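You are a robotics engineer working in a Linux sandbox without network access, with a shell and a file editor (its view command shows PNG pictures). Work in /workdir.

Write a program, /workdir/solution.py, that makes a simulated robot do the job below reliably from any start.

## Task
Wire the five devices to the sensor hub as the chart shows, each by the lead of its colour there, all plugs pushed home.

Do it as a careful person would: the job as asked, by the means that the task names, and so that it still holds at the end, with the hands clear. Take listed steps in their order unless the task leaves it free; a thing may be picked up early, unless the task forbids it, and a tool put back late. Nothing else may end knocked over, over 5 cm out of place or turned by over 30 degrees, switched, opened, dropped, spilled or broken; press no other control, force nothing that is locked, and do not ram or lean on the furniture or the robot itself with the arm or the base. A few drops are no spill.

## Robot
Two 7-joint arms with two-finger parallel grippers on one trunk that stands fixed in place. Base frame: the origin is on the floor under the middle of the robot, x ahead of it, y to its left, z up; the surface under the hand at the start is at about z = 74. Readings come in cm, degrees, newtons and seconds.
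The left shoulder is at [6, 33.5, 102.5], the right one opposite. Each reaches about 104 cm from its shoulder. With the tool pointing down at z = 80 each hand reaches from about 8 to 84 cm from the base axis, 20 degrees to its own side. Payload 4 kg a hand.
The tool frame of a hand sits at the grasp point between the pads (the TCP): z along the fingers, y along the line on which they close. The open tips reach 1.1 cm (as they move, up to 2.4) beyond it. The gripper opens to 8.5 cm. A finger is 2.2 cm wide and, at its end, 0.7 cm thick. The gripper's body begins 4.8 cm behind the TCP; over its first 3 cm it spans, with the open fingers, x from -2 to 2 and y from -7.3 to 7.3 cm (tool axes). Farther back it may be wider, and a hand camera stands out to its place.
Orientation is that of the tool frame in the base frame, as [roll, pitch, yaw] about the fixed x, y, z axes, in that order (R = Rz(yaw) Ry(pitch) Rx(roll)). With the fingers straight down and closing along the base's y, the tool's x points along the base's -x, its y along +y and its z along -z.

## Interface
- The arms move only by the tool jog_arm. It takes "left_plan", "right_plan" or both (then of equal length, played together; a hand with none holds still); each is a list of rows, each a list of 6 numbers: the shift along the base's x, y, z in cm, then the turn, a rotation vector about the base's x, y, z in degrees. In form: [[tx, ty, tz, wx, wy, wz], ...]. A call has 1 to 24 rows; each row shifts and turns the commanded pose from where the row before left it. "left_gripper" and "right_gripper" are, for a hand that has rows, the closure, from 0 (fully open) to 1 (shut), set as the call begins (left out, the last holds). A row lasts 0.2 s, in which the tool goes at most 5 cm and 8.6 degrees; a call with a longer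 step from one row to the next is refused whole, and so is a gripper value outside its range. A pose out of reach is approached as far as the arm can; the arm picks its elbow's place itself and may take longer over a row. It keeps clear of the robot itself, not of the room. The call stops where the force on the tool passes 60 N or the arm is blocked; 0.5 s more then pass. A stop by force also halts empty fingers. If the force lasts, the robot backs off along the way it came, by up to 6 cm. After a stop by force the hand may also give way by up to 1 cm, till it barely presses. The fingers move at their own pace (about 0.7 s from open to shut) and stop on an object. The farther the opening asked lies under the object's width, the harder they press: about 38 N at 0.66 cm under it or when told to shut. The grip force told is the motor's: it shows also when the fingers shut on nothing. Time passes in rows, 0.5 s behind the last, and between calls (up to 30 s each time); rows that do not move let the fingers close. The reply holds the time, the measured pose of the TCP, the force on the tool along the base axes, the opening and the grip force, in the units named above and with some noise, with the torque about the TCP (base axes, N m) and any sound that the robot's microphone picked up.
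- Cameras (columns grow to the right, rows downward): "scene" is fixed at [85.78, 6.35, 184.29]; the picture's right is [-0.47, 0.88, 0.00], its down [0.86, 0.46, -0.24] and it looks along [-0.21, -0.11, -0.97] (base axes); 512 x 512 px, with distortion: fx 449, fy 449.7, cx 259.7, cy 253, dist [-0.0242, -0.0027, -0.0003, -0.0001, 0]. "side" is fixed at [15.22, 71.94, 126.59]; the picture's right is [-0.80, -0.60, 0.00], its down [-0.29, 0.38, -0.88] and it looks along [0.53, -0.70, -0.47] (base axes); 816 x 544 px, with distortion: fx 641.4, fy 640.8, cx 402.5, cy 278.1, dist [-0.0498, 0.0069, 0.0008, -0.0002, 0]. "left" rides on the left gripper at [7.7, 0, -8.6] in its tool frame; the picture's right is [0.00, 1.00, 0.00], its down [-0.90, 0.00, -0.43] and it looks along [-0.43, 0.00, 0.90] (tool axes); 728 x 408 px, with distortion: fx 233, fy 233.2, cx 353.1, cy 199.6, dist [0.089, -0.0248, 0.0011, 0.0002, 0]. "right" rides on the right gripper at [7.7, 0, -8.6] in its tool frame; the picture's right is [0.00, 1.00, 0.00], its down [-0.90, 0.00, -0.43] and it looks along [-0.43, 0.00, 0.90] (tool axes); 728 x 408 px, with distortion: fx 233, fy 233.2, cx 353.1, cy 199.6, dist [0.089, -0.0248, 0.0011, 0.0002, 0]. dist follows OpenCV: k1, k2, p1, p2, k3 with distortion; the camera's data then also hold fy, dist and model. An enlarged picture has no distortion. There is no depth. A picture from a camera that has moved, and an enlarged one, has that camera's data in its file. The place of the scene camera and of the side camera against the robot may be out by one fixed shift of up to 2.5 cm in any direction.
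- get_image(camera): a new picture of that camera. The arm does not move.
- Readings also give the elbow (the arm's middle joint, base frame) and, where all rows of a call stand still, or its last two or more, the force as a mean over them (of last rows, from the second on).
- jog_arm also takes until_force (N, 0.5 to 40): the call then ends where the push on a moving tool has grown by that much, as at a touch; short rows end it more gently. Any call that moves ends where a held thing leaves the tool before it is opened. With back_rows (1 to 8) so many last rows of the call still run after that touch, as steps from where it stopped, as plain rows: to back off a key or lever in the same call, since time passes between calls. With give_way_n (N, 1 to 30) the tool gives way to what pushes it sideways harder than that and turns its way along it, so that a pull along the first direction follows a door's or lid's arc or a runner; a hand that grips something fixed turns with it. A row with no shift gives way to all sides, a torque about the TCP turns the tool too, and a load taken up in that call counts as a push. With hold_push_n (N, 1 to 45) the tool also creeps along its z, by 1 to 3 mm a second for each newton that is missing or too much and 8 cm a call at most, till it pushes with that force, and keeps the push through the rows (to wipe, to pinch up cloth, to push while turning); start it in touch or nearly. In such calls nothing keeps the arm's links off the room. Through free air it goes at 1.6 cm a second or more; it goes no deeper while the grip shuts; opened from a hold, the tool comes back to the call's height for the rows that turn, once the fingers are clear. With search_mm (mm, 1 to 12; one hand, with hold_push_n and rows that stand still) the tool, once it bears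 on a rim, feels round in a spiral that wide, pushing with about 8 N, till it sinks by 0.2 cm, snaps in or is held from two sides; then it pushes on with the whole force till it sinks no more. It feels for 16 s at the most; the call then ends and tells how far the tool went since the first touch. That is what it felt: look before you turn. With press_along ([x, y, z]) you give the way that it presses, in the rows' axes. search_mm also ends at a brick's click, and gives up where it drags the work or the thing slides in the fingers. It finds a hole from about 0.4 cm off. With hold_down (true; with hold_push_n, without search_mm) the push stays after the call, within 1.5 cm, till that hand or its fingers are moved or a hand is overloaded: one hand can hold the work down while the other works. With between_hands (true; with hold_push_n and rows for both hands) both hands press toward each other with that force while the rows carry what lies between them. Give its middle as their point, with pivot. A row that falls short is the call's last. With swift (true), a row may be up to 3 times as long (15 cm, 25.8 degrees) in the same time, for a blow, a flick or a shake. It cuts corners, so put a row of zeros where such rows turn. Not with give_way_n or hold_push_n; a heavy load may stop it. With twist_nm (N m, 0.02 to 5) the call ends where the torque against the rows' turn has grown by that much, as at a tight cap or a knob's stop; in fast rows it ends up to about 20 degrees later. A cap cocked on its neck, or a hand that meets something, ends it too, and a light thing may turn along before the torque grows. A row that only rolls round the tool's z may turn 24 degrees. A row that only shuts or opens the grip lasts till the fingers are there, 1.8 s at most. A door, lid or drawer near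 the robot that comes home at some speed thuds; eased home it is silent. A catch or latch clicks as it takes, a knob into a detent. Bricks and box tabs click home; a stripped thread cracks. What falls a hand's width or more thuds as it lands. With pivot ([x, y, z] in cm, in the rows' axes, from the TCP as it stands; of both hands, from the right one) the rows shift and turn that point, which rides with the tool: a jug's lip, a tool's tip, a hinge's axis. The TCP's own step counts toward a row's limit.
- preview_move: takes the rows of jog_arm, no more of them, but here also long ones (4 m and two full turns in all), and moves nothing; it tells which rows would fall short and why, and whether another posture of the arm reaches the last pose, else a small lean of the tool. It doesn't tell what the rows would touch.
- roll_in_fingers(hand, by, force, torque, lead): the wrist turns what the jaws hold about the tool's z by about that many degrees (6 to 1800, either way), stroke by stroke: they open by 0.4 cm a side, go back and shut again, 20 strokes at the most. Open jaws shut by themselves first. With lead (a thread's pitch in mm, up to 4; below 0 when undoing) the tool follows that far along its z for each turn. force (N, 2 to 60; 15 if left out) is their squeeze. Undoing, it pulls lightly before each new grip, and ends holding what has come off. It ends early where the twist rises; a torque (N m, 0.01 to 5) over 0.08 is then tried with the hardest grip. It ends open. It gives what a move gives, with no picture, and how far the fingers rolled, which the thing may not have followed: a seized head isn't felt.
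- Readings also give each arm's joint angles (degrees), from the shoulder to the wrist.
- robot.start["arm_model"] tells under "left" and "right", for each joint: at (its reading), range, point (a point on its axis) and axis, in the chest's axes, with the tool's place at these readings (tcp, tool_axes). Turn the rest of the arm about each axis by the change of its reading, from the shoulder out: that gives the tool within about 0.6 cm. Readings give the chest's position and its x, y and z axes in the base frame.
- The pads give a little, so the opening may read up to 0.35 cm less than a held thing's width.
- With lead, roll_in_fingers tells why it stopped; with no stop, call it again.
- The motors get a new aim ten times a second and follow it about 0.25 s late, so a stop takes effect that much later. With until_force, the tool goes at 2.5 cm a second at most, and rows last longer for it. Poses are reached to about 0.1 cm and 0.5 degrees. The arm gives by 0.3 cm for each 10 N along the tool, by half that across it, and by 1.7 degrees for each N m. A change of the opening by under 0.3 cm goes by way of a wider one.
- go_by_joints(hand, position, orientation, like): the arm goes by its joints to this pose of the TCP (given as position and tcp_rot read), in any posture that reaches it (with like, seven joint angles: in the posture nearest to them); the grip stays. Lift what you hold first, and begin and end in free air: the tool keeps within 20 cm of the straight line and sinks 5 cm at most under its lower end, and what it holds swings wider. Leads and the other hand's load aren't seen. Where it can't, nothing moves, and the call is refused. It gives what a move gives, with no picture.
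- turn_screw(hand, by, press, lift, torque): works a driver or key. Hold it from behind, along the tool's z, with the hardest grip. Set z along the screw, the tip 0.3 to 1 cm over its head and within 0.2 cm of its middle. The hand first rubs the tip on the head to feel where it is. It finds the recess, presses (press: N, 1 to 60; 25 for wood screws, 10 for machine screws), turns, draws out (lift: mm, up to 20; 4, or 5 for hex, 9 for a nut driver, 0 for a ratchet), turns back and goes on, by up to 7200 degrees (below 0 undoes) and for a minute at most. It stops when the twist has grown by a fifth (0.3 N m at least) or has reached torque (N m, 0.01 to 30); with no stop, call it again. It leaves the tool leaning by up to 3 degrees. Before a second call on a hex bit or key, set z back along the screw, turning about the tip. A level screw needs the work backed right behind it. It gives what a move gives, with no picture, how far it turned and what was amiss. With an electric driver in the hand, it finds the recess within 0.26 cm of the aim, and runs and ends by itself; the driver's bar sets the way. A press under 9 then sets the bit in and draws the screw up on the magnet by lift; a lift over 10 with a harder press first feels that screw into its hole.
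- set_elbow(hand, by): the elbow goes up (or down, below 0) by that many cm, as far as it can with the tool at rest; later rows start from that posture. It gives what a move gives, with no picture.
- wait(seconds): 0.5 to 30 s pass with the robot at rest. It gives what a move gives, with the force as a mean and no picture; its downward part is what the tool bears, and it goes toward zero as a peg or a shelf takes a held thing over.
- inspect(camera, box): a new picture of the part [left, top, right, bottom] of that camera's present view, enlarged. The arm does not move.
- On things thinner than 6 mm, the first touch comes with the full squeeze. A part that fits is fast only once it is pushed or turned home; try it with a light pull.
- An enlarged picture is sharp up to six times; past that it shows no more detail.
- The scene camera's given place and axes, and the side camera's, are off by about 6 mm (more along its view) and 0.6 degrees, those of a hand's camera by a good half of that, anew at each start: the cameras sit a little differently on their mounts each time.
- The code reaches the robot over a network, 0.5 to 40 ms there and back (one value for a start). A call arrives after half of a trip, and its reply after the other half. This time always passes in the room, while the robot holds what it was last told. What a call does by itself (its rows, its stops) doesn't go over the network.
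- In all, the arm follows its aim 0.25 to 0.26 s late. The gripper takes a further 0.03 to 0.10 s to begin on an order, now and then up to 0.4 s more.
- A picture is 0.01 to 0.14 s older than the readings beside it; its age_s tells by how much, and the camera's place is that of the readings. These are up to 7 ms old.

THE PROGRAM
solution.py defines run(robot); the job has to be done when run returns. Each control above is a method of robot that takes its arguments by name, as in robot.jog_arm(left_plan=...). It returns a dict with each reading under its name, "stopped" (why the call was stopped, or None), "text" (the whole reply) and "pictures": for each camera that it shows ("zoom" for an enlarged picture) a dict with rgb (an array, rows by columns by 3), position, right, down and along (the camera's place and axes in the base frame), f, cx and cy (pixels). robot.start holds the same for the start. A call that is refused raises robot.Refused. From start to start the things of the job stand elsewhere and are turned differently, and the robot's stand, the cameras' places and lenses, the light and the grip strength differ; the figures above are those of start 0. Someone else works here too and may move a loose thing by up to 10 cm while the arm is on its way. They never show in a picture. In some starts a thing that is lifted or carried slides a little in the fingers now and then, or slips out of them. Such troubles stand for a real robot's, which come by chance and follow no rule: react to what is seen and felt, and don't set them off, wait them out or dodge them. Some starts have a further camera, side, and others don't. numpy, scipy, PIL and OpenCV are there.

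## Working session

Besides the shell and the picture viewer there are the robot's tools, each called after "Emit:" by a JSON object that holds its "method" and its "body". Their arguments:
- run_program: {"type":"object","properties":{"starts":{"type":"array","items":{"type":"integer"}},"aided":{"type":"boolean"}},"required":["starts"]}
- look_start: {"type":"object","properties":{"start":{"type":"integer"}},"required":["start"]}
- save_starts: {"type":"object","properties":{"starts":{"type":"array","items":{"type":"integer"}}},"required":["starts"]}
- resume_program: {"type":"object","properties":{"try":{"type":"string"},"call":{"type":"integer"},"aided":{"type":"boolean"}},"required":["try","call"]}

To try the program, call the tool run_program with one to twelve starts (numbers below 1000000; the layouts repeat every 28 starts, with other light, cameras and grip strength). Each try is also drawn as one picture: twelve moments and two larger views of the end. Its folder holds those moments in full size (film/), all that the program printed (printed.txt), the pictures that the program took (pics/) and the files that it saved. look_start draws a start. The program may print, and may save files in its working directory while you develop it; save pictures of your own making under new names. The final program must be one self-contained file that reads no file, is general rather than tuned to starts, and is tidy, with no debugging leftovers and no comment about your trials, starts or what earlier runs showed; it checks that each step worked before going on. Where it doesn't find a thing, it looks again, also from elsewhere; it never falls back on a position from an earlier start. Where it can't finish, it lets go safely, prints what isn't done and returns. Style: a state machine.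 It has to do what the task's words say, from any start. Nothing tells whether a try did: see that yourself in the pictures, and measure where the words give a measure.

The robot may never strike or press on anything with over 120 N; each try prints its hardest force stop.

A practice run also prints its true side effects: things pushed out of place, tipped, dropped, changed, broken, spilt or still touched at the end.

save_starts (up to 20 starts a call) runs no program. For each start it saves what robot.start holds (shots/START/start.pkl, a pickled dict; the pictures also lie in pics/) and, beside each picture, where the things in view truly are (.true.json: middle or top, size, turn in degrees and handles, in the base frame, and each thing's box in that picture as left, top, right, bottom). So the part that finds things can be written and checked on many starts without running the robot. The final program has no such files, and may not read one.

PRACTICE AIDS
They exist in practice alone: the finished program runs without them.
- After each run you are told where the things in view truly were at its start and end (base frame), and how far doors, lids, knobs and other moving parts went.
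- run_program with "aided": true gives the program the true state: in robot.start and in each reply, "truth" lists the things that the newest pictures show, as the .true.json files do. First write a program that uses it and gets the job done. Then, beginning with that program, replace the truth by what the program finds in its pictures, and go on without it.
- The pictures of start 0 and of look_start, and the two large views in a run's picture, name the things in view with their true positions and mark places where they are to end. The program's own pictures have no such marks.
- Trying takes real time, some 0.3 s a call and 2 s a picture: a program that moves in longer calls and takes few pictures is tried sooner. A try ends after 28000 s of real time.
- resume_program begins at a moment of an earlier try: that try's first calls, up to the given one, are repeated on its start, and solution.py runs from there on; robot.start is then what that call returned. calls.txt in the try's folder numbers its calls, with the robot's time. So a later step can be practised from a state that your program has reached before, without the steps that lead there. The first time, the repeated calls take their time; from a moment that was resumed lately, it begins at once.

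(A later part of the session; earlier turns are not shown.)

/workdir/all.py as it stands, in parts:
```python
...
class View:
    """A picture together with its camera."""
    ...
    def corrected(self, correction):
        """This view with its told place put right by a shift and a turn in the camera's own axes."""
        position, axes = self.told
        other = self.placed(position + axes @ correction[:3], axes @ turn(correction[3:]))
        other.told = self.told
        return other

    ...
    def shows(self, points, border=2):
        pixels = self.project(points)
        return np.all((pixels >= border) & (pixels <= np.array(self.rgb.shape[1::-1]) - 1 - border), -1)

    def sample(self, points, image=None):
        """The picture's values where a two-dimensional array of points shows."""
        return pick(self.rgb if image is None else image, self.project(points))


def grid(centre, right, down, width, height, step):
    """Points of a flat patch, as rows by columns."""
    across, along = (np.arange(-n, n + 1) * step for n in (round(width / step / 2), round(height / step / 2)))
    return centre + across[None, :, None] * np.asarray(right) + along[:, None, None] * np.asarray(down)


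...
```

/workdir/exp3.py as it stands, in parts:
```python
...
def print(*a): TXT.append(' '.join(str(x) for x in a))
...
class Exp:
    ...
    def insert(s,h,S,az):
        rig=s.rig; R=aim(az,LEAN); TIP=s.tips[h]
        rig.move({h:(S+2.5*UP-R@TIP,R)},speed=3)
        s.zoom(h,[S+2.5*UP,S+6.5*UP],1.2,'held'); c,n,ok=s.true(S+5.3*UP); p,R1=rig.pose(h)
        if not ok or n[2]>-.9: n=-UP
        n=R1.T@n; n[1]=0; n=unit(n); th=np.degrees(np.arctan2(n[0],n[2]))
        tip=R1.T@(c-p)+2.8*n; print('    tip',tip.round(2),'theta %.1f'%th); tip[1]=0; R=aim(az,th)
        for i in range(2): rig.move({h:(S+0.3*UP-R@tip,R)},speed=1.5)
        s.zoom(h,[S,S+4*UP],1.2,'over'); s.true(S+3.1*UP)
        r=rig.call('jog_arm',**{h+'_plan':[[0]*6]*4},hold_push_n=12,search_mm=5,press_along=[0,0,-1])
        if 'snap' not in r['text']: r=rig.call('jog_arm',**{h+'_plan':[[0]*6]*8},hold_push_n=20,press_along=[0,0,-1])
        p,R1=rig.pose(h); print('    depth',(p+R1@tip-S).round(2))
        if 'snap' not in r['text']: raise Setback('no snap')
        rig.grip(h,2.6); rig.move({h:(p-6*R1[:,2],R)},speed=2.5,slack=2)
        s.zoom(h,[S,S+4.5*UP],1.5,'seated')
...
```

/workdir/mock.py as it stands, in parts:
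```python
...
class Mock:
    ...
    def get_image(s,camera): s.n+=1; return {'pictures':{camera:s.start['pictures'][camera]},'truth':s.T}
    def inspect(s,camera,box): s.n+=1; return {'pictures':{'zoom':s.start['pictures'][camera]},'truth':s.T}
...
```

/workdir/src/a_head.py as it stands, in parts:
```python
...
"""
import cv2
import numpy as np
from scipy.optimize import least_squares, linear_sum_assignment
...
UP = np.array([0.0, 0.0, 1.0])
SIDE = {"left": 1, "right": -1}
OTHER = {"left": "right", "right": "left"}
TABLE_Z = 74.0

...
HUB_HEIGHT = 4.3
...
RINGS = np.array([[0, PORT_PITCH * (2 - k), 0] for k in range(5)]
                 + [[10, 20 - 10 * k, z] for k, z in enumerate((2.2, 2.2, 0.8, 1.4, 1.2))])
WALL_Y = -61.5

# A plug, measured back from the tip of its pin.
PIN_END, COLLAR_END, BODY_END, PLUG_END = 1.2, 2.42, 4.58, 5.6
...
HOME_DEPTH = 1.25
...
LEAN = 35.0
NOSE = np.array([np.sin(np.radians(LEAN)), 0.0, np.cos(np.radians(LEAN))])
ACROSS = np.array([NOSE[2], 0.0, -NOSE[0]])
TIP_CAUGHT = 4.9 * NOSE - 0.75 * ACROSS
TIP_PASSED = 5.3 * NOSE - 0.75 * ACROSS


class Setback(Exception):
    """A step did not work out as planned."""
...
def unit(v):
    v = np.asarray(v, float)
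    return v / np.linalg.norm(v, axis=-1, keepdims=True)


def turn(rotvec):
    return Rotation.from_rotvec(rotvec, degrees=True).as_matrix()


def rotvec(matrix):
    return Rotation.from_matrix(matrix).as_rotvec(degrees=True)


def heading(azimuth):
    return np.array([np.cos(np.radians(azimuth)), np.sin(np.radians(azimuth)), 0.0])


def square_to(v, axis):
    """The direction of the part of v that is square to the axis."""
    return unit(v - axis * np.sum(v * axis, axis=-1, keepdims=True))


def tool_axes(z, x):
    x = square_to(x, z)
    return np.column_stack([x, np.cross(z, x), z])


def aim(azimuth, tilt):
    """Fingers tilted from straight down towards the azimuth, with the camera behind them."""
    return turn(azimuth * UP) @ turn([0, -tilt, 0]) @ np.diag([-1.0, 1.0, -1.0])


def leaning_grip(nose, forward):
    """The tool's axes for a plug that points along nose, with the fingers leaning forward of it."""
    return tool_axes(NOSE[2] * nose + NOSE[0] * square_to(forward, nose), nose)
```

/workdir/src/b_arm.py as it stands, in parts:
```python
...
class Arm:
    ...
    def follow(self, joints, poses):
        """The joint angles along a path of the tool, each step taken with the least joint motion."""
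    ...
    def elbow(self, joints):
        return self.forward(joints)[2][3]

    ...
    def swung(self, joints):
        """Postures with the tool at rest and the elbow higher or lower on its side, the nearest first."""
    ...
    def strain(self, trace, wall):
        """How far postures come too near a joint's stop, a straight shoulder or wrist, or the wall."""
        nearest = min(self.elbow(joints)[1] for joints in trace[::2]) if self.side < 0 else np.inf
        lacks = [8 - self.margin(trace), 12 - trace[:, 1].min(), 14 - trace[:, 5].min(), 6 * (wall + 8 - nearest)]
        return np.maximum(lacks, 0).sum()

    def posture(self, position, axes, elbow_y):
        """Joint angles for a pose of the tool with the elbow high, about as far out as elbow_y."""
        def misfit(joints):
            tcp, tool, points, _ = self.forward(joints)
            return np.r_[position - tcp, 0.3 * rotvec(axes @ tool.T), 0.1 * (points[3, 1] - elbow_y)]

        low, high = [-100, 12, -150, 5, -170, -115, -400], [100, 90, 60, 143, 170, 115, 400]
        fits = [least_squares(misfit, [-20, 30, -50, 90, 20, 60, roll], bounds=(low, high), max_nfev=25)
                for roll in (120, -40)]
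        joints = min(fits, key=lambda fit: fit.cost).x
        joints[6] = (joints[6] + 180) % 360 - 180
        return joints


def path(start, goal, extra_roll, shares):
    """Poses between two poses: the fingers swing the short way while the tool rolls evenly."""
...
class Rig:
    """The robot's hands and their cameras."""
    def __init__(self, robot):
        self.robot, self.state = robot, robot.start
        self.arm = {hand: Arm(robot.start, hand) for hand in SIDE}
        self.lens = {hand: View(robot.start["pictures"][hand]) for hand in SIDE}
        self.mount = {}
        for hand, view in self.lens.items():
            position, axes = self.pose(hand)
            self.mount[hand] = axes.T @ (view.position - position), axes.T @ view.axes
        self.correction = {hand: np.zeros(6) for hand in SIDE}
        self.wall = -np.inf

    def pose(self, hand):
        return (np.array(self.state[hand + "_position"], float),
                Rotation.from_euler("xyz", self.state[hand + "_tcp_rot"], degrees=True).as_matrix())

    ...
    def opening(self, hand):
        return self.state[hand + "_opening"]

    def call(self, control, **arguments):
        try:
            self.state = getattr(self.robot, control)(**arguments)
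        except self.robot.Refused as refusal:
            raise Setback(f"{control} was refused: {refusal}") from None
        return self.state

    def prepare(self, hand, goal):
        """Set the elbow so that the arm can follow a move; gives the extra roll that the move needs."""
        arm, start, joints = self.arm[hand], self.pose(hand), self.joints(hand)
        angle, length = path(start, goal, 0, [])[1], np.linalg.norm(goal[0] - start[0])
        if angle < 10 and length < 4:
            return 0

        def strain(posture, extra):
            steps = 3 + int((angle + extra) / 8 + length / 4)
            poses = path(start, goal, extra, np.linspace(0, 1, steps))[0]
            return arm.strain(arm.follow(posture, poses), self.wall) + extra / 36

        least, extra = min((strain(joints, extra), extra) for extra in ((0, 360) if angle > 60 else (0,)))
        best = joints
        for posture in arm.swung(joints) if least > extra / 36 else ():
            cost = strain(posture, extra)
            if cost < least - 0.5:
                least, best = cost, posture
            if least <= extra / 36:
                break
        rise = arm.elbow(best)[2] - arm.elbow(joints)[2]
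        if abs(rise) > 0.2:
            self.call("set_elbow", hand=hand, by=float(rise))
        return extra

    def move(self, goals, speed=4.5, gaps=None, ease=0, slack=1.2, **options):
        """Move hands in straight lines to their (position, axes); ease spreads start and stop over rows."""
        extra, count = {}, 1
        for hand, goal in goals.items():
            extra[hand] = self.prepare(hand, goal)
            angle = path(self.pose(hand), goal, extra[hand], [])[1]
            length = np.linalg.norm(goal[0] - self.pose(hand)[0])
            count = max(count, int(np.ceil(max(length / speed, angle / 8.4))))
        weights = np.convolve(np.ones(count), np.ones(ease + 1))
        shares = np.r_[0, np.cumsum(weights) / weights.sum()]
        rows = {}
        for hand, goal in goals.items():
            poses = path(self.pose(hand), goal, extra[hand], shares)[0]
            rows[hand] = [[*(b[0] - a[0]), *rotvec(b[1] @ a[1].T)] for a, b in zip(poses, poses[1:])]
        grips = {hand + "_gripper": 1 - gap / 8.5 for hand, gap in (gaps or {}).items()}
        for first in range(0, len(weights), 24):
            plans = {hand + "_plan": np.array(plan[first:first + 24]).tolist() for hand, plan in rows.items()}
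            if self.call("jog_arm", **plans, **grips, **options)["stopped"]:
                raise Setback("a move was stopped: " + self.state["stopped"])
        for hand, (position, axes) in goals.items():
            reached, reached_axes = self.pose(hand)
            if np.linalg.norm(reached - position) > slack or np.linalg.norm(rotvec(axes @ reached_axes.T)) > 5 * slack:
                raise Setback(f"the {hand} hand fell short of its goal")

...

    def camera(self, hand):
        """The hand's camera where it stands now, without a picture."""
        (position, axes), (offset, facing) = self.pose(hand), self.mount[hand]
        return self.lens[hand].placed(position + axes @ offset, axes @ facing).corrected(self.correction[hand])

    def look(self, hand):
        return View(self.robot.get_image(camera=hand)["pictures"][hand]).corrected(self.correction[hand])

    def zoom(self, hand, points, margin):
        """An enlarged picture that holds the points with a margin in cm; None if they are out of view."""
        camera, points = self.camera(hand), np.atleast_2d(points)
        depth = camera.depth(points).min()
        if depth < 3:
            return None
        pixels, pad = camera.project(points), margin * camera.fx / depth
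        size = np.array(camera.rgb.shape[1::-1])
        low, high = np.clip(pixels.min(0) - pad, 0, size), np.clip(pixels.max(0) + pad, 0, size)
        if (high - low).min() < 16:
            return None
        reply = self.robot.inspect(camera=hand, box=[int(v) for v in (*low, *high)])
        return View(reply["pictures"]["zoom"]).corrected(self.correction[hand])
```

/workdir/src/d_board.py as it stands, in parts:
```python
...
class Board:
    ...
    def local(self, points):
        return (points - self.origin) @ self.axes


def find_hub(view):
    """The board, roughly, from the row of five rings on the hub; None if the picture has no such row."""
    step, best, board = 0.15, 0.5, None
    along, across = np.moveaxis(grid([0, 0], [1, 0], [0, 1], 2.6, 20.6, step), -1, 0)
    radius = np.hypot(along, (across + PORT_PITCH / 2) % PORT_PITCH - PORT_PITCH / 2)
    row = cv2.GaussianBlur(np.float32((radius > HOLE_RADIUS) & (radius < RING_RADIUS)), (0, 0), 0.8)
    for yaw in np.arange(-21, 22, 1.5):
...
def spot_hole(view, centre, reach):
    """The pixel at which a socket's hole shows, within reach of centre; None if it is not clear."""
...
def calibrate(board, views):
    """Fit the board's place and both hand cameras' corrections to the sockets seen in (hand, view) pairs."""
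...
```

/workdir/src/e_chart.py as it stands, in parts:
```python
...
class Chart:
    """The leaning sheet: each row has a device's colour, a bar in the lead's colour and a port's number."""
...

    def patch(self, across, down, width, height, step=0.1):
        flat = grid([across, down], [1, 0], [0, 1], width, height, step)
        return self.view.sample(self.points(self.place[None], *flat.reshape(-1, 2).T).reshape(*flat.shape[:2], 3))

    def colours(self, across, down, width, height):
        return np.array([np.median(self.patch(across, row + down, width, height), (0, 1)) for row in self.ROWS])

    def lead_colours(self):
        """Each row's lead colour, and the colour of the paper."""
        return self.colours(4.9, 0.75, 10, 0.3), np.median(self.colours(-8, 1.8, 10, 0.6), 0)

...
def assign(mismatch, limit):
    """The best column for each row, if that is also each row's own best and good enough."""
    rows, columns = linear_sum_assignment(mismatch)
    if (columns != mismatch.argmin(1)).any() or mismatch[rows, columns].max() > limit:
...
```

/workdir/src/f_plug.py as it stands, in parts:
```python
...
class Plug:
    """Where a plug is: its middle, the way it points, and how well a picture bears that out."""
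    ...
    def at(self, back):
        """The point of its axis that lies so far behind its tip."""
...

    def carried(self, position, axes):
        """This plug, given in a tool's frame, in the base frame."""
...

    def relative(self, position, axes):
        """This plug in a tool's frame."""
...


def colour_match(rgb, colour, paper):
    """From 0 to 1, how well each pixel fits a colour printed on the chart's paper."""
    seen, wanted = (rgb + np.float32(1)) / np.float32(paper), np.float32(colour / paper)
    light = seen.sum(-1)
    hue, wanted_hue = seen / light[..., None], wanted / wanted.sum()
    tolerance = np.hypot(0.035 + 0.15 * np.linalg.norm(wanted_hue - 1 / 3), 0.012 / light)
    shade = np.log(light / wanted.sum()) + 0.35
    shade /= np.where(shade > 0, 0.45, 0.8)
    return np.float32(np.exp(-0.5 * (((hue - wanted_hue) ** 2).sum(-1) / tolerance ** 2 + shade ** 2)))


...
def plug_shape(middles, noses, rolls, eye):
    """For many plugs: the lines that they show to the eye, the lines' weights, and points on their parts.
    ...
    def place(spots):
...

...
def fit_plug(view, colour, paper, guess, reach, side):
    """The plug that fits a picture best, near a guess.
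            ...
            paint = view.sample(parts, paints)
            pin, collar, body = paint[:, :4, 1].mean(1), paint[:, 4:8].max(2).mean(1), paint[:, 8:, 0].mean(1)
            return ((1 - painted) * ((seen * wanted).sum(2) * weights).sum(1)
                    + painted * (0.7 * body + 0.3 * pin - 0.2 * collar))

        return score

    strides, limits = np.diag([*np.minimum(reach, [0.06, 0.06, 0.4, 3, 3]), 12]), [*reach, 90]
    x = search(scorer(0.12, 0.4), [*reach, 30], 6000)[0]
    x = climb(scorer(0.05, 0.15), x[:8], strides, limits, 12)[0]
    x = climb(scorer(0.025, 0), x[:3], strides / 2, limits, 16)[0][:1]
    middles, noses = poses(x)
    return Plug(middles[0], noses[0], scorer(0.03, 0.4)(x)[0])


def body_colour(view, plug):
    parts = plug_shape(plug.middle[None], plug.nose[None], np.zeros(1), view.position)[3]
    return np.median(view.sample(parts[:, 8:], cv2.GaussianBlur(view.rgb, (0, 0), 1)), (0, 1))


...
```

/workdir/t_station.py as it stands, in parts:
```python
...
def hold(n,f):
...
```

```bash
cd /workdir && python3 - <<'E'
def sub(f,a,b):
    s=open(f).read(); assert a in s,(f,a); open(f,'w').write(s.replace(a,b))
# ---- head
sub('src/a_head.py','''WALL_Y = -61.5
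''','''WALL_Y, TABLE_EDGE_X = -61.5, -14.0
# Its blocks as (least x, most x, middle y, half width, top): the plate, the hub and the devices.
PLATE = (-4.3, 13.5, 0, 26, -3.5)
BLOCKS = [(-3.5, 1.5, 0, 10.7, -0.4)] + [(7.3, 11.5, y, half, z - 0.4)
                                         for (_, y, z), half in zip(RINGS[5:], (1.7, 1.7, 3.2, 1.7, 2.4))]
''')
sub('src/a_head.py','''TIP_CAUGHT = 4.9 * NOSE - 0.75 * ACROSS
TIP_PASSED = 5.3 * NOSE - 0.75 * ACROSS
''','''GRIP_BACK, PASS_BACK = 4.9, 5.3

# The grip for picking up, across the collar; and corners of the gripper at its opening, finger tips first.
COLLAR_BACK, COLLAR_DEPTH, PICK_GAP = 1.15, 1.8, 3.2
GRIPPER = np.array([[middle + a * x, b * y, z] for middle, x, y, z in (
    (0, 1.1, 2.3, 2.25), (0, 1.1, 1.6, 2.25), (0, 1.2, 3.0, -1.2), (0, 1.8, 5.5, -4.6), (7.7, 2.0, 2.4, -6.4))
    for a in (-1, 1) for b in (-1, 1)])
''')
sub('src/a_head.py','''def leaning_grip(nose, forward):
    """The tool's axes for a plug that points along nose, with the fingers leaning forward of it."""
    return tool_axes(NOSE[2] * nose + NOSE[0] * square_to(forward, nose), nose)
''','''def leaning_grip(plug, forward, back):
    """The tool's pose on a plug's body, so far behind its tip, with the fingers leaning forward of it."""
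    axes = tool_axes(NOSE[2] * plug.nose + NOSE[0] * square_to(forward, plug.nose), plug.nose)
    return plug.at(back) + 0.75 * axes @ ACROSS, axes


def collar_grip(plug, height=0.0):
    """The tool's pose above a lying plug's collar, with the camera over the cable."""
    nose = unit(unit(plug.nose * [1, 1, 0]) + np.clip(plug.nose[2], -0.35, 0.35) * UP)
    axes = tool_axes(square_to(-UP, nose), -nose)
    return plug.at(COLLAR_BACK) - COLLAR_DEPTH * axes[:, 2] + height * UP, axes
''')
# ---- arm
sub('src/b_arm.py',"6 * (wall + 8 - nearest)","6 * (wall + 10 - nearest)")
sub('src/b_arm.py','''    def posture(self, position, axes, elbow_y):
        """Joint angles for a pose of the tool with the elbow high, about as far out as elbow_y."""
        def misfit(joints):
            tcp, tool, points, _ = self.forward(joints)
            return np.r_[position - tcp, 0.3 * rotvec(axes @ tool.T), 0.1 * (points[3, 1] - elbow_y)]

        low, high = [-100, 12, -150, 5, -170, -115, -400], [100, 90, 60, 143, 170, 115, 400]
        fits = [least_squares(misfit, [-20, 30, -50, 90, 20, 60, roll], bounds=(low, high), max_nfev=25)
                for roll in (120, -40)]
        joints = min(fits, key=lambda fit: fit.cost).x
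        joints[6] = (joints[6] + 180) % 360 - 180
        return joints
''','''    def posture(self, position, axes, out, wall):
        """Joint angles for a pose of the tool with the elbow high and about so far out; None if there are none."""
        def misfit(joints):
            tcp, tool, points, _ = self.forward(joints)
            return np.r_[position - tcp, 0.3 * rotvec(axes @ tool.T), min(points[3, 1] - wall - 11, 0),
                         0.03 * (points[3, 1] - max(self.side * out, wall + 12))]

        low, high = [-100, 12, -150, 5, -165, -112, -165], [100, 90, 60, 140, 165, 112, 165]
        best = min((least_squares(misfit, [-20, 30, -50, 90, 20, 60, roll], bounds=(low, high), max_nfev=25)
                    for roll in (120, 0, -120)), key=lambda fit: fit.cost)
        return best.x if np.linalg.norm(best.fun[:7]) < 0.5 else None
''')
sub('src/b_arm.py','''        self.wall = -np.inf
''','''        self.wall = -np.inf
        self.sounds = set()
''')
sub('src/b_arm.py','''from None
        return self.state
''','''from None
        for line in self.state["text"].splitlines():
            self.sounds.update(re.findall(r"\\w+", line) if line.startswith("heard") else ())
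        return self.state

    def heard(self, sound):
        """Whether a sound was heard since this was last asked."""
        found = sound in self.sounds
        self.sounds.discard(sound)
        return found
''')
sub('src/a_head.py','import cv2\n','import re\nfrom collections import namedtuple\n\nimport cv2\n')
s=open('src/b_arm.py').read()
a=s.index('    def move(self'); b=s.index('    def camera(self')
s=s[:a]+'''    def move(self, goals, speed=4.5, gap=None, ease=0, touch=None):
        """Move hands in straight lines to their (position, axes); ease spreads start and stop over rows.

        With touch, the move ends where it meets that force. Tells whether it got all the way.
        """
        extra, count = {}, 1
        for hand, goal in goals.items():
            extra[hand] = self.prepare(hand, goal)
            angle = path(self.pose(hand), goal, extra[hand], [])[1]
            length = np.linalg.norm(goal[0] - self.pose(hand)[0])
            count = max(count, int(np.ceil(max(length / speed, angle / 8.4))))
        weights = np.convolve(np.ones(count), np.ones(ease + 1))
        shares = np.r_[0, np.cumsum(weights) / weights.sum(), 1]
        rows, options = {}, {"until_force": touch} if touch else {}
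        for hand, goal in goals.items():
            poses = path(self.pose(hand), goal, extra[hand], shares)[0]
            rows[hand] = np.array([[*(b[0] - a[0]), *rotvec(b[1] @ a[1].T)] for a, b in zip(poses, poses[1:])])
            options.update({hand + "_gripper": 1 - gap / 8.5} if gap else {})
        for first in range(0, len(shares) - 1, 24):
            plans = {hand + "_plan": plan[first:first + 24].round(4).tolist() for hand, plan in rows.items()}
            if self.call("jog_arm", **plans, **options)["stopped"]:
                if touch:
                    return False
                raise Setback("a move was stopped: " + self.state["stopped"])
        for hand, (position, axes) in goals.items():
            reached, reached_axes = self.pose(hand)
            if np.linalg.norm(reached - position) > 2 or np.linalg.norm(rotvec(axes @ reached_axes.T)) > 8:
                raise Setback(f"the {hand} hand fell short of its goal")
        return True

    def shift(self, hand, by, **options):
        position, axes = self.pose(hand)
        return self.move({hand: (position + by, axes)}, **options)

    def travel(self, hand, position, axes, out=45):
        """Take a hand through free air to a pose, in a fresh posture with the elbow about so far out."""
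        posture = self.arm[hand].posture(position, axes, out, self.wall)
        if posture is None:
            raise Setback(f"a place is out of the {hand} hand's reach")
        self.call("go_by_joints", hand=hand, position=position.tolist(), like=posture.tolist(),
                  orientation=Rotation.from_matrix(axes).as_euler("xyz", degrees=True).tolist())
        if self.state["stopped"]:
            raise Setback("a move was stopped: " + self.state["stopped"])

    def reach(self, goals, **options):
        """Take hands to poses in free air: straight where the arm can follow, else by the joints."""
        for hand, goal in goals.items():
            if self.strain(hand, self.joints(hand), goal, 0) > 10:
                self.travel(hand, *goal)
        self.move(goals, **options)

    def grip(self, hand, gap):
        self.call("jog_arm", **{hand + "_plan": [[0] * 6], hand + "_gripper": 1 - gap / 8.5})

'''+s[b:]
a=s.index('    def prepare(self'); b=s.index('    def move(self')
s=s[:a]+'''    def strain(self, hand, posture, goal, extra_roll):
        """How ill the arm would fare on a straight move that begins in this posture."""
        arm, start = self.arm[hand], self.pose(hand)
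        steps = 3 + int(path(start, goal, extra_roll, [])[1] / 8 + np.linalg.norm(goal[0] - start[0]) / 4)
        return arm.strain(arm.follow(posture, path(start, goal, extra_roll, np.linspace(0, 1, steps))[0]), self.wall)

    def prepare(self, hand, goal):
        """Set the elbow so that the arm can follow a move; gives the extra roll that the move needs."""
        arm, start, joints = self.arm[hand], self.pose(hand), self.joints(hand)
        angle = path(start, goal, 0, [])[1]
        if angle < 10 and np.linalg.norm(goal[0] - start[0]) < 4:
            return 0
        extra = min((0, 360) if angle > 60 else (0,), key=lambda roll: self.strain(hand, joints, goal, roll) + roll / 36)
        least, best = self.strain(hand, joints, goal, extra), joints
        for posture in arm.swung(joints) if least > 0.5 else ():
            strain = self.strain(hand, posture, goal, extra)
            if strain < least - 0.5:
                least, best = strain, posture
            if least <= 0.5:
                break
        rise = arm.elbow(best)[2] - arm.elbow(joints)[2]
        if abs(rise) > 0.2:
            self.call("set_elbow", hand=hand, by=float(rise))
        return extra

'''+s[b:]
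s=s.replace('View(self.robot.get_image(camera=hand)["pictures"][hand])','View(self.call("get_image", camera=hand)["pictures"][hand])')
s=s.replace('reply = self.robot.inspect(camera=hand, box=','reply = self.call("inspect", camera=hand, box=')
open('src/b_arm.py','w').write(s)
# ---- board
sub('src/d_board.py','''        return (points - self.origin) @ self.axes
''','''        return (points - self.origin) @ self.axes

    def top(self, points, blocks, margin):
        """The height of the blocks, widened by a margin, or else of the table, at each point."""
        x, y, _ = np.moveaxis(self.local(points), -1, 0)
        tops = [np.where((x > near - margin) & (x < far + margin) & (np.abs(y - middle) < half + margin), top, -HUB_HEIGHT)
                for near, far, middle, half, top in blocks]
        return self.origin[2] + np.max(tops, 0)
''')
s=open('src/d_board.py').read(); s=''.join(l for l in s.splitlines(True) if 'DEBUG' not in l); open('src/d_board.py','w').write(s)
s=open('src/e_chart.py').read(); s=''.join(l for l in s.splitlines(True) if 'DEBUG' not in l); open('src/e_chart.py','w').write(s)
sub('src/e_chart.py','''    def patch(self,''','''    def top(self, points):
        """The height of the sheet and its stand at each point."""
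        ahead, lean = heading(self.place[3]), np.radians(self.LEAN)
        along, across = (points - self.place[:3]) @ ahead, (points - self.place[:3]) @ np.cross(ahead, UP)
        rise = np.minimum((along + 1) / np.tan(lean), self.SIZE[1] / 2)
        return np.where((np.abs(across) < self.SIZE[0] / 2 + 1) & (along < 16), self.place[2] + rise, 0)

    def patch(self,''')
# ---- plug
sub('src/f_plug.py','''    shade = np.log(light / wanted.sum()) + 0.35
    shade /= np.where(shade > 0, 0.45, 0.8)
''','''    shade = np.log(light / wanted.sum()) + 0.3
    shade /= np.where(shade > 0, 0.55, 0.8)
''')
sub('src/f_plug.py',"[*reach, 30], 6000)[0]","[*reach, 30], int(np.clip(40 * np.prod(reach[:3]), 6000, 30000)))[0]")
s=open('src/f_plug.py').read(); s=s[:s.index('def body_colour')]+'''def likeliest_colour(view, plug, colours, paper):
    """Which of the colours a plug's body has; its duller faces count, since the others may glare."""
    parts = plug_shape(plug.middle[None], plug.nose[None], np.zeros(1), view.position)[3][:, 8:]
    faces = view.sample(parts, cv2.GaussianBlur(view.rgb, (0, 0), 1))[0]
    dull = faces[np.argsort(faces.sum(1))[1:5]].mean(0)
    return np.argmax([colour_match(dull[None], colour, paper)[0] for colour in colours])


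def blobs(view, colour, paper, points):
    """The points of a patch at which a spot of the colour shows that is about a plug's size, and how clearly."""
    step = np.linalg.norm(points[0, 1] - points[0, 0])
    match = colour_match(view.sample(points), colour, paper) * view.shows(points)
    spots = cv2.GaussianBlur(match, (0, 0), 0.45 / step) - cv2.GaussianBlur(match, (0, 0), 1.5 / step)
    peaks = (spots == cv2.dilate(spots, np.ones((int(3 / step),) * 2))) & (spots > 0.12)
    return zip(points[peaks], spots[peaks])
'''
open('src/f_plug.py','w').write(s)
E
cat > src/g_job.py <<'E'


# ---------------------------------------------------------------- the job

# One end of a lead: its socket's ring, and the hand that plugs it in from the azimuth given.
End = namedtuple("End", "ring hand azimuth")


class Lead:
    """One row of the chart: the lead of its colour, from a device to a port."""

    def __init__(self, row, device, port, board):
        self.row, self.port, self.setbacks = row, port, 0
        self.y = RINGS[5 + device, 1]
        hand = "left" if self.y > RINGS[port, 1] else "right"
        side = SIDE[hand]
        shoulder = [SHOULDER[0], -side * SHOULDER[1]]
        azimuths = board.yaw + side * np.arange(10, -21, -5)
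        roomy = [a for a in azimuths if np.linalg.norm((board.rings[port] - 18.5 * heading(a))[:2] - shoulder) > 31]
        self.ends = (End(5 + device, hand, board.yaw - side * (20 if abs(self.y) > 15 else 35)),
                     End(port, OTHER[hand], (roomy or azimuths[-1:])[0]))


class Job:
    """The state machine: each state is a method that does one step and gives the next state."""

    SETBACKS_PER_LEAD, SETBACKS_IN_ALL = 8, 25

    def __init__(self, robot):
        self.rig = Rig(robot)
        self.board = self.chart = self.lead = self.target = None
        self.leads, self.colours = [], {}
        self.grips = {}          # for each hand that holds a plug, that plug in the tool's frame
        self.picker = None       # the hand that holds its plug by the collar
        self.filled = set()      # the rings whose plugs are home
        self.setbacks = self.checks = 0

    def run(self):
        state = self.survey
        while state:
            try:
                state = state()
            except Setback as setback:
                print(f"{state.__name__}: {setback}")
                self.setbacks += 1
                if self.lead:
                    self.lead.setbacks += 1
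                state = self.recover if self.setbacks < self.SETBACKS_IN_ALL + 3 else None
        self.report()

    def report(self):
        for hand in list(self.grips):
            self.release(hand)
        if not self.leads:
            print("Not done: the board and the chart could not be made out, so nothing is wired.")
        for lead in self.leads:
            if self.open_ends(lead):
                print(f"Not done: the lead of the chart's row {lead.row + 1}, to port {lead.port + 1}, is not home.")

    # ------------------------------------------------------------ states

    def survey(self):
        """Find the board, calibrate both hand cameras on its sockets and read the chart."""
        rig, stray = self.rig, 3 * heading(120 * self.setbacks) * (self.setbacks > 0)
        board = next(filter(None, (find_hub(rig.look(hand)) for hand in SIDE)), None)
        if not board:
            rig.reach({hand: (np.array([50, 16 * side, 108]) + 2 * stray, aim(0, 5)) for hand, side in SIDE.items()})
            raise Setback("the hub was not found")
        rig.wall = board.at(0, WALL_Y, 0)[1]
        middle, views = board.origin * [1, 0.5, 1] + [3, 1, 0] + stray, []
        for out, height, azimuth, tilt, roll in ((12, 22, 0, 0, 0), (13, 14, 0, 0, 30), (14, 14, 25, 15, 0)):
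            rig.reach({hand: (middle + [0, side * out, height], turn([-side * roll, 0, 0]) @ aim(side * azimuth, tilt))
                       for hand, side in SIDE.items()}, gap=8.5)
            views += [(hand, view) for hand in SIDE for view in (rig.look(hand), rig.zoom(hand, board.rings[:5], 2)) if view]
        board, rig.correction = calibrate(board, views)
        rig.move({hand: (np.array([max(middle[0] + 5, 57), middle[1] + 12 * side, 106]), aim(0, 44))
                  for hand, side in SIDE.items()})
        mismatch = 0
        for hand in SIDE:
            corners = [board.at(x, y, z) for x, z in ((18, -4), (33, 21)) for y in (-22, 22)]
            self.chart = Chart(rig.zoom(hand, corners, 3) or rig.look(hand))
            self.colours[hand] = self.chart.lead_colours()
            wide, close = [view.corrected(rig.correction[hand]) for seen_by, view in views if seen_by == hand][:2]
            mismatch = mismatch + self.chart.mismatch(board, wide, close) / 2
        devices, ports = assign(mismatch[0], 0.45), assign(mismatch[1], 0.35)
        self.board = board
        self.leads = sorted((Lead(row, devices[row], ports[row], board) for row in range(5)),
                            key=lambda lead: (abs(lead.y), lead.y if abs(lead.y) < 15 else -lead.y))
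        return self.choose

    def choose(self):
        """Decide what comes next, from what is plugged in and what the hands hold."""
        if self.grips:
            if self.worn_out(self.lead):
                return self.lay_down
            if self.picker:
                return self.hand_over
            return self.plug_in if len(self.grips) == len(self.open_ends(self.lead)) else self.catch
        self.lead = next((lead for lead in self.leads if self.open_ends(lead) and not self.worn_out(lead)), None)
        if not self.lead or self.rig.heard("pop"):
            return self.check
        return self.seek if len(self.open_ends(self.lead)) == 2 else self.unplug

    def seek(self):
        """Look for a plug of the lead that can be picked up, from one place after another."""
        views = [(2, 30, 24), (0, 12, 26), (14, 32, 28), (-3, 22, 18)]
        for x, y, z in views:
            self.rig.reach({hand: (self.board.at(x, side * y, z), aim(-20 * side, 0)) for hand, side in SIDE.items()}, gap=8.5)
            for hand, guess in self.candidates()[:8]:
                plug = self.sight(hand, guess, [1.2, 1.2, 1.5, 180, 20], np.cross(UP, guess.nose), least=0.5, sure=True)
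                plug = plug and self.settled(plug, hand)
                for picker in (hand, OTHER[hand]) if plug and self.room(plug) is not None else ():
                    if self.rig.arm[picker].posture(*collar_grip(plug), 42, self.rig.wall) is not None:
                        self.target = picker, plug
                        return self.pick
        raise Setback("no plug of the lead was found within reach")

    def pick(self):
        """Grip the plug across its collar and lift the lead off the bench."""
        rig, (hand, plug) = self.rig, self.target
        self.rest(OTHER[hand])
        rig.grip(hand, PICK_GAP)
        rig.travel(hand, *collar_grip(plug, max(101 - plug.middle[2] - COLLAR_DEPTH, 12)), 42)
        rig.move({hand: collar_grip(plug, 9)})
        plug = self.lying(hand, plug, 2.5)
        for _ in range(3):
            rig.move({hand: collar_grip(plug, 3)})
            plug = self.lying(hand, plug, 1.2)
            aside = self.room(plug)
            if not aside:
                break
            plug = self.nudge(hand, plug, aside)
        if aside != 0:
            raise Setback("the fingers have no room round the plug")
        rig.move({hand: collar_grip(plug, 1.6)}, speed=1.5)
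        if not rig.move({hand: collar_grip(plug)}, speed=0.4, touch=8):
            rig.shift(hand, 0.15 * UP)
        self.close(hand, plug)
        self.picker = hand
        rig.shift(hand, 22 * UP - 5 * plug.nose * [1, 1, 0], ease=1)
        return self.choose

    def hand_over(self):
        """Offer the plug nose down to the other hand, which takes it by the body."""
        rig, giver = self.rig, self.picker
        taker, side = OTHER[giver], SIDE[giver]
        offered, forward, fingers = self.station(giver)
        rig.move({giver: (np.array([50, self.board.origin[1] + 30 * side, 119]), turn([-20 * side, 0, 0]) @ aim(180, 0))},
                 speed=3, ease=4)
        if self.pass_back(self.measure(giver)) is None:
            return self.lay_down
        position, axes = leaning_grip(offered, forward, PASS_BACK)
        rig.grip(taker, 4)
        rig.travel(taker, position - 5 * axes[:, 2] - [0, 12 * side, 0], axes, 42)
        rig.move({giver: self.holding(giver, offered, np.cross(offered.nose, fingers))}, speed=3, ease=4)
        back = self.pass_back(self.measure(giver))
        if back is None:
            return self.lay_down
        plug = self.grips[giver].carried(*rig.pose(giver))
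        self.approach(taker, plug, forward, back, 5, gap=4)
        seen = self.sight(taker, plug, [0.6, 0.6, 0.6, 3, 3], least=0.4)
        plug = Plug((plug.middle + seen.middle) / 2, plug.nose) if seen else plug
        self.approach(taker, plug, forward, back, 1.7, gap=3, speed=2)
        self.approach(taker, plug, forward, back, 0, speed=1)
        self.close(taker, plug)
        self.release(giver)
        rig.shift(giver, -6 * rig.pose(giver)[1][:, 2])
        return self.choose

    def catch(self):
        """Hold the lead up by one plug and take the hanging one with the free hand."""
        rig, (holder,) = self.rig, self.grips
        hand, side = OTHER[holder], -SIDE[holder]
        top, forward, _ = self.station(hand)
        goal = self.holding(holder, top, np.cross(top.nose, forward))
        if np.linalg.norm(goal[0] - rig.pose(holder)[0]) > 3:
            self.rest(hand)
            rig.shift(holder, max(110 - rig.pose(holder)[0][2], 0) * UP, speed=2, ease=2)
            rig.move({holder: goal}, speed=2, ease=4)
        rig.grip(hand, 6)
        rig.travel(hand, np.array([51, top.at(0)[1] + 10 * side, 103]), aim(-15 * side, LEAN - 5), 47)
        guess, forward = Plug(top.at(0) + [5.6, -5.6 * side, -22.8], -UP), heading(-25 * side)
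        plug = self.sight(hand, guess, [1.5, 3, 3, 12, 12])
        for shift in ([0, 0, 0], [-4, 4 * side, -3], [6, 4 * side, 0]):
            if not plug:
                rig.shift(hand, np.array(shift))
                plug = self.sight(hand, Plug(top.at(0) + [2, -2 * side, -24], -UP), [6, 10, 9, 25, 25], sure=True)
        if not plug:
            self.measure(holder)
            raise Setback("the hanging plug was not seen")
        self.approach(hand, plug, forward, GRIP_BACK, 7, level=True, speed=3.5)
        plug = self.calm(hand, plug)
        self.approach(hand, plug, forward, GRIP_BACK, 0, gap=5, speed=1.5)
        plug = self.sight(hand, plug, [1, 1.5, 1.5, 10, 10]) or plug
        self.approach(hand, plug, forward, GRIP_BACK, 0, speed=1)
        self.close(hand, plug)
        rig.move({h: (np.array([53, top.at(0)[1] + 10 * SIDE[h], z]), aim(-15 * SIDE[h], LEAN))
                  for h, z in ((hand, 101), (holder, 105))})
        return self.choose

    def plug_in(self):
        """Push the next end home: first the device's, then the hub's."""
        rig, board, (device, port) = self.rig, self.board, self.lead.ends
        end, side = self.open_ends(self.lead)[0], SIDE[device.hand]
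        if end is device:
            rig.move({device.hand: (board.at(8, self.lead.y + side, 20), aim(device.azimuth, LEAN)),
                      port.hand: (board.at(0, self.lead.y - 16 * side, 20), aim(port.azimuth + 10 * side, LEAN))})
        else:
            self.hover(end, 13, -1.5)
        if not self.insert(end):
            self.release(end.hand)
            raise Setback("the plug would not go home in this grip")
        self.filled.add(end.ring)
        self.release(end.hand, 2.6)
        fingers = rig.pose(end.hand)[1][:, 2]
        rig.shift(end.hand, -6 * fingers, speed=2.5)
        rig.shift(end.hand, 7 * UP - (5 if end is device else 2) * fingers)
        if end is device:
            rig.move({end.hand: (board.at(6, side * max(26, side * self.lead.y + 8), 24), aim(-15 * side, 15))})
        return self.choose

    def unplug(self):
        """Take the plugged end of a lead whose other end has got away, to begin it anew."""
        rig, (end,) = self.rig, [end for end in self.lead.ends if end.ring in self.filled]
        plug, forward = self.seated(end), heading(end.azimuth)
        self.rest(OTHER[end.hand])
        position, axes = leaning_grip(plug, forward, GRIP_BACK)
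        rig.reach({end.hand: (position - 8 * axes[:, 2] + 9 * UP, axes)}, gap=3)
        self.approach(end.hand, plug, forward, GRIP_BACK, 6)
        if not self.sight(end.hand, plug, [1, 0.5, 0.5, 5, 5], least=0.4) and self.is_empty(end.hand, end):
            self.filled.discard(end.ring)
            raise Setback("the plugged end has come out too")
        self.approach(end.hand, plug, forward, GRIP_BACK, 0, speed=1.5)
        self.close(end.hand, plug)
        self.filled.discard(end.ring)
        rig.shift(end.hand, 4 * UP, speed=0.7)
        rig.heard("pop")
        return self.choose

    def lay_down(self):
        """Put the lead back on the bench beside the board."""
        rig, board = self.rig, self.board
        hand, *others = sorted(self.grips, key=lambda hand: -rig.pose(hand)[0][2])
        for other in others:
            self.release(other)
        if len(self.open_ends(self.lead)) == 2:
            y, axes = 36 * SIDE[hand], aim(180, 0) if self.picker else aim(-20 * SIDE[hand], 10)
            rig.shift(hand, max(116 - rig.pose(hand)[0][2], 0) * UP, speed=3)
            rig.move({hand: (board.at(12, y, 38), axes)}, speed=3, ease=3)
            rig.move({hand: (board.at(12, y, 20), axes)}, speed=3, ease=2)
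            rig.move({hand: (board.at(0, y, 4), axes)}, speed=3)
            rig.move({hand: (board.at(0, y, -1), axes)}, speed=0.5, touch=4)
        self.release(hand)
        raise Setback("the lead was put down")

    def check(self):
        """Look at every plug that should be home, and note the ones that have come out."""
        unseen = [(lead, end) for lead in self.leads for end in lead.ends if end.ring in self.filled]
        empty, self.checks = set(), self.checks + 1
        for x, y, z, azimuth, tilt in ((-1, 20, 20, 25, 20), (6, 13, 21, 0, 35), (4, 27, 21, 55, 25)):
            if unseen:
                self.rig.reach({hand: (self.board.at(x, side * y, z), aim(-side * azimuth, tilt))
                                for hand, side in SIDE.items()}, gap=8.5)
            for lead, end in list(unseen):
                hand, home = "left" if RINGS[end.ring, 1] >= 0 else "right", self.seated(end)
                plug = self.sight(hand, home, [1.5, 0.3, 0.3, 5, 5], least=0.42, lead=lead)
                if plug and abs(plug.middle[2] - home.middle[2]) < 0.4:
                    unseen.remove((lead, end))
                elif plug and plug.score > 0.52 or self.is_empty(hand, end):
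                    empty.add(end)
        lost = {end.ring for _, end in unseen if end in empty}
        self.filled -= lost
        self.rig.heard("pop")
        for lead, end in unseen:
            print(f"check: a plug of row {lead.row + 1} " + ("has come out" if end in empty else "snapped in but is hidden"))
        return self.choose if (lost or self.lead) and self.checks < 8 else None

    def recover(self):
        """Find out what the hands still hold and draw them clear of the board."""
        rig = self.rig
        rig.call("wait", seconds=0.5)
        for hand in SIDE:
            if not self.holds(hand):
                self.release(hand, max(rig.opening(hand), 2.8))
        for hand in SIDE:
            position, axes = rig.pose(hand)
            if hand not in self.grips:
                rig.shift(hand, -5 * axes[:, 2], speed=2.5)
                rig.shift(hand, max(99 - rig.pose(hand)[0][2], 0) * UP)
            elif position[2] < 94:
                rig.shift(hand, (20 if self.picker else 5) * UP, speed=2.5)
        if self.leads:
            return self.choose
        return self.survey if self.setbacks < 5 else None

    # ------------------------------------------------------------ seeing

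    def sight(self, hand, guess, reach, side=None, least=0.45, sure=False, lead=None):
        """The lead's plug near a guess, or None; sure also rules out the other leads' colours."""
        row, (colours, paper) = (lead or self.lead).row, self.colours[hand]
        view = self.rig.zoom(hand, [guess.at(0), guess.at(PLUG_END)], 1.2 + max(reach[:2]) + reach[3] / 70)
        if not view:
            return None
        side = np.cross(guess.nose, guess.middle - view.position) if side is None else side
        plug = fit_plug(view, colours[row], paper, guess, reach, side)
        return plug if plug.score >= least and (not sure or likeliest_colour(view, plug, colours, paper) == row) else None

    def candidates(self):
        """Where each hand's camera shows something like the lead's plug, the most promising first."""
        board, found = self.board, []
        for hand, side in SIDE.items():
            view, (colours, paper) = self.rig.look(hand), self.colours[hand]
            points = grid(board.at(TABLE_EDGE_X + 25, 28 * side, 0.75 - HUB_HEIGHT), *board.axes.T[:2], 50, 64, 0.2)
            for point, strength in blobs(view, colours[self.lead.row], paper, points):
                ray = point + np.arange(8, -0.1, -0.25)[:, None] * (view.position - point) / (view.position - point)[2]
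                middle = ray[np.argmax(ray[:, 2] < board.top(ray, [PLATE, *BLOCKS], 0) + 0.8)]
                cluttered = (ray[:, 2] < np.maximum(board.top(ray, BLOCKS, 1), self.chart.top(ray))).any()
                distance = np.linalg.norm((point - view.position)[:2])
                found.append((0.3 * cluttered + 0.003 * distance - strength, hand, Plug(middle, -board.axes[:, 0])))
        return [entry[1:] for entry in sorted(found, key=lambda entry: entry[0])]

    def settled(self, plug, hand):
        """The plug moved along the line of sight on to what it lies on, unless it is clearly above that."""
        ray = plug.middle - self.rig.camera(hand).position
        above = plug.middle[2] - self.board.top(plug.middle, [PLATE, *BLOCKS], -0.3) - 0.75
        if above > 0.025 * np.linalg.norm(ray):
            return plug
        nose = plug.nose * [1, 1, 0] if abs(plug.nose[2]) < 0.12 else plug.nose
        return Plug(plug.middle - above * ray / ray[2], nose, plug.score)

    def lying(self, hand, guess, reach):
        plug = self.sight(hand, guess, [reach, reach, reach, 35, 20], least=0.5, sure=True)
        if not plug:
            raise Setback("the plug is not where it was seen")
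        return self.settled(plug, hand)

    def calm(self, hand, plug):
        """The hanging plug, once it has stopped swinging."""
        last = None
        for _ in range(8):
            seen = self.sight(hand, plug, [1.5, 2.5, 3, 15, 15])
            if seen and last and np.linalg.norm(seen.middle - last.middle) < 0.4:
                return Plug((seen.middle + last.middle) / 2, seen.nose + last.nose)
            if last or not seen:
                self.rig.call("wait", seconds=2.4)
            last, plug = seen, Plug(((seen or plug).middle + plug.middle) / 2, -UP)
        raise Setback("the hanging plug did not come to rest")

    def measure(self, hand):
        """How the plug sits in the fingers now."""
        for reach in ([0.8, 0.3, 1, 3, 10], [2.5, 0.3, 3, 3, 40]):
            if not self.holds(hand):
                raise Setback(f"the plug has left the {hand} hand")
            guess = self.grips[hand].carried(*self.rig.pose(hand))
            plug = self.sight(hand, guess, reach, self.rig.pose(hand)[1][:, 1], least=0.55 if reach[0] < 1 else 0.42)
            if plug:
                plug = plug.relative(*self.rig.pose(hand))
                self.grips[hand] = Plug(plug.middle * [1, 0, 1], plug.nose * [1, 0, 1])
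                return self.grips[hand]
        raise Setback(f"the plug in the {hand} hand was not seen")

    def seated(self, end):
        return Plug(self.board.rings[end.ring] + (PLUG_END / 2 - HOME_DEPTH) * UP, -UP)

    def is_empty(self, hand, end):
        ring = self.board.rings[end.ring]
        view = self.rig.zoom(hand, ring, 2.5)
        return bool(view) and spot_hole(view, ring, 0.3) is not None

    # ------------------------------------------------------------ handling

    def open_ends(self, lead):
        return [end for end in lead.ends if end.ring not in self.filled]

    def worn_out(self, lead):
        return lead.setbacks >= self.SETBACKS_PER_LEAD or self.setbacks >= self.SETBACKS_IN_ALL

    def holds(self, hand):
        return hand in self.grips and 1.25 < self.rig.opening(hand) < 1.9

    def close(self, hand, plug):
        self.rig.grip(hand, 0)
        self.grips[hand] = plug.relative(*self.rig.pose(hand))
        if not self.holds(hand):
            raise Setback(f"the {hand} hand missed the plug")

    def release(self, hand, gap=PICK_GAP):
        self.grips.pop(hand, None)
        self.picker = None if self.picker == hand else self.picker
        self.rig.grip(hand, min(gap, 8.5))

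    def rest(self, hand):
        self.rig.reach({hand: (self.board.at(2, 30 * SIDE[hand], 24), aim(-20 * SIDE[hand], 0))})

    def room(self, plug):
        """How far a lying plug has to be pushed aside for the fingers to get round it; None if that is no help."""
        position, axes = collar_grip(plug)
        standing = [(x - 1, x + 1, y, 1, z + 6) for x, y, z in RINGS[sorted(self.filled)]]

        def clear(shift):
            corners = position + shift + GRIPPER @ axes.T
            below = np.maximum(self.board.top(corners, [PLATE, *BLOCKS, *standing], 0.3), self.chart.top(corners))
            return (corners[:, 2] > below - 0.15).all() and corners[:, 1].min() > self.rig.wall + 0.5

        shifts = (0, 0.6, -0.6, 1.2, -1.2, 1.8, -1.8, 2.4, -2.4) if clear(0.7 * UP) else ()
        return next((aside for aside in shifts if clear(aside * axes[:, 1])), None)

    def nudge(self, hand, plug, aside):
        """Push a plug away from the plate's edge with one finger, which stays just above the plate."""
        position, axes = collar_grip(plug, 0.7)
        self.rig.move({hand: (position - 1.4 * plug.nose, axes)}, speed=0.5, touch=8)
        self.rig.shift(hand, (aside + 1.4 * np.sign(aside)) * axes[:, 1], speed=0.5, touch=10)
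        self.rig.shift(hand, 2 * UP)
        return Plug(plug.middle + (aside + 0.5 * np.sign(aside)) * axes[:, 1], plug.nose)

    def station(self, giver):
        """Where the plug is handed over, the way that the taker faces, and that of the giver's fingers."""
        level = aim(-85 * SIDE[giver], 70)
        forward = SIDE[giver] * level[:, 1]
        nose = np.cos(np.radians(20)) * level[:, 0] - np.sin(np.radians(20)) * forward
        tip = np.array([47, 0.7 * self.board.origin[1] + 0.75, 118])
        return Plug(tip - PLUG_END / 2 * nose, nose), forward, level[:, 2]

    def holding(self, hand, plug, closing):
        """The tool's pose that brings the held plug to a place, with the fingers closing along a direction."""
        held = self.grips[hand]
        axes = tool_axes(plug.nose, closing) @ tool_axes(held.nose, np.array([0, 1, 0])).T
        return plug.middle - axes @ held.middle, axes

    @staticmethod
    def pass_back(held):
        """How far behind its tip the taker can grip a plug that is held by the collar; None if nowhere."""
        back = max((1.1 - held.at(0)[0]) / abs(held.nose[0]) + 3.05, PASS_BACK)
        return back if back < 6.1 and abs(held.nose[2]) < 0.45 else None

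    def approach(self, hand, plug, forward, back, distance, level=False, **options):
        """Bring the open fingers within a distance of their place on a plug, along themselves or square to it."""
        position, axes = leaning_grip(plug, forward, back)
        way = square_to(forward, plug.nose) if level else axes[:, 2]
        self.rig.move({hand: (position - distance * way, axes)}, **options)

    def hover(self, end, height, ahead=0.0, **options):
        """Bring the held plug's tip over its socket."""
        middle = self.board.rings[end.ring] + (height + PLUG_END / 2) * UP + ahead * self.board.axes[:, 0]
        return self.rig.move({end.hand: self.holding(end.hand, Plug(middle, -UP), heading(end.azimuth + 90))}, **options)

    def depth(self, end):
        return self.board.rings[end.ring, 2] - self.grips[end.hand].carried(*self.rig.pose(end.hand)).at(0)[2]

    def insert(self, end):
        """Feel the plug into its socket and push it until it snaps."""
        rig, still = self.rig, {end.hand + "_plan": [[0] * 6] * 6, "press_along": [0, 0, -1]}
        for attempt in range(3):
            for height in (2.5, 0.8):
                self.hover(end, height, speed=3 if height > 1 else 1)
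                held = self.measure(end.hand)
                if not 0.3 < held.nose[0] < 0.82 or held.at(0) @ held.nose < 4:
                    return False
            if attempt:
                self.sweep(end)
            self.hover(end, 0.3, speed=1)
            rig.heard("snap")
            rig.call("jog_arm", **still, hold_push_n=12, search_mm=5 + 2 * attempt)
            if "snap" not in rig.sounds and self.holds(end.hand) and self.depth(end) > 0.3:
                rig.call("jog_arm", **still, hold_push_n=20)
            if rig.heard("snap") and self.depth(end) > 0.9:
                return True
            if not self.holds(end.hand):
                raise Setback("the plug has left the fingers")
            rig.shift(end.hand, 2 * UP, speed=0.7)
        return False

    def sweep(self, end):
        """Circle the tip just over the ring, to push aside a cable that lies across it."""
        self.hover(end, 0.2, speed=1)
        angles = np.linspace(0, 3 * np.pi, 25)
        radius = np.minimum(np.minimum(angles, angles[::-1]) / 1.5, 1)
        across = 2 if end.ring >= 5 else 1
        circle = np.column_stack([2 * radius * np.cos(angles), across * radius * np.sin(angles), 0 * angles])
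        rows = np.hstack([np.diff(circle @ self.board.axes.T, axis=0), np.zeros((24, 3))])
        self.rig.call("jog_arm", **{end.hand + "_plan": rows.tolist()})


def run(robot):
    Job(robot).run()
E
sed -i 's/^TABLE_Z = 74.0/SHOULDER = (6.0, 33.5)\nTABLE_Z = 74.0/' src/a_head.py; cat exp4.py | tail -22 | cut -c1-250
```

```text
def run(robot):
    spy=Spy(robot); e=Exp(spy); rig=e.rig
    def el(h,by):
        r=rig.call('set_elbow',hand=h,by=by); print('   by',by,r[h+'_elbow'])
    try:
        print(time.time())
        rig.travel('right',e.at(3,-36,23),aim(180,0),-36); print(rig.state['right_elbow'],rig.state['right_tcp_rot'])
        print(rig.arm['right'].posture(e.at(3,-36,23),aim(180,0),-36).round())
        rig.travel('left',e.at(3,16,23),aim(-20,30),42); print(rig.state['left_elbow'])
        for by in(-1,-3,2,1,10,-2,-2): el('left',by)
        rig.travel('left',e.at(3,16,23),aim(-20,30),50); print(rig.state['left_elbow'])
        spy.preview_move(left_plan=[[0,0,-5,0,0,0],[-30,0,0,0,0,0]])
        print(time.time())
    except Setback as x: print('SETBACK',x)
```

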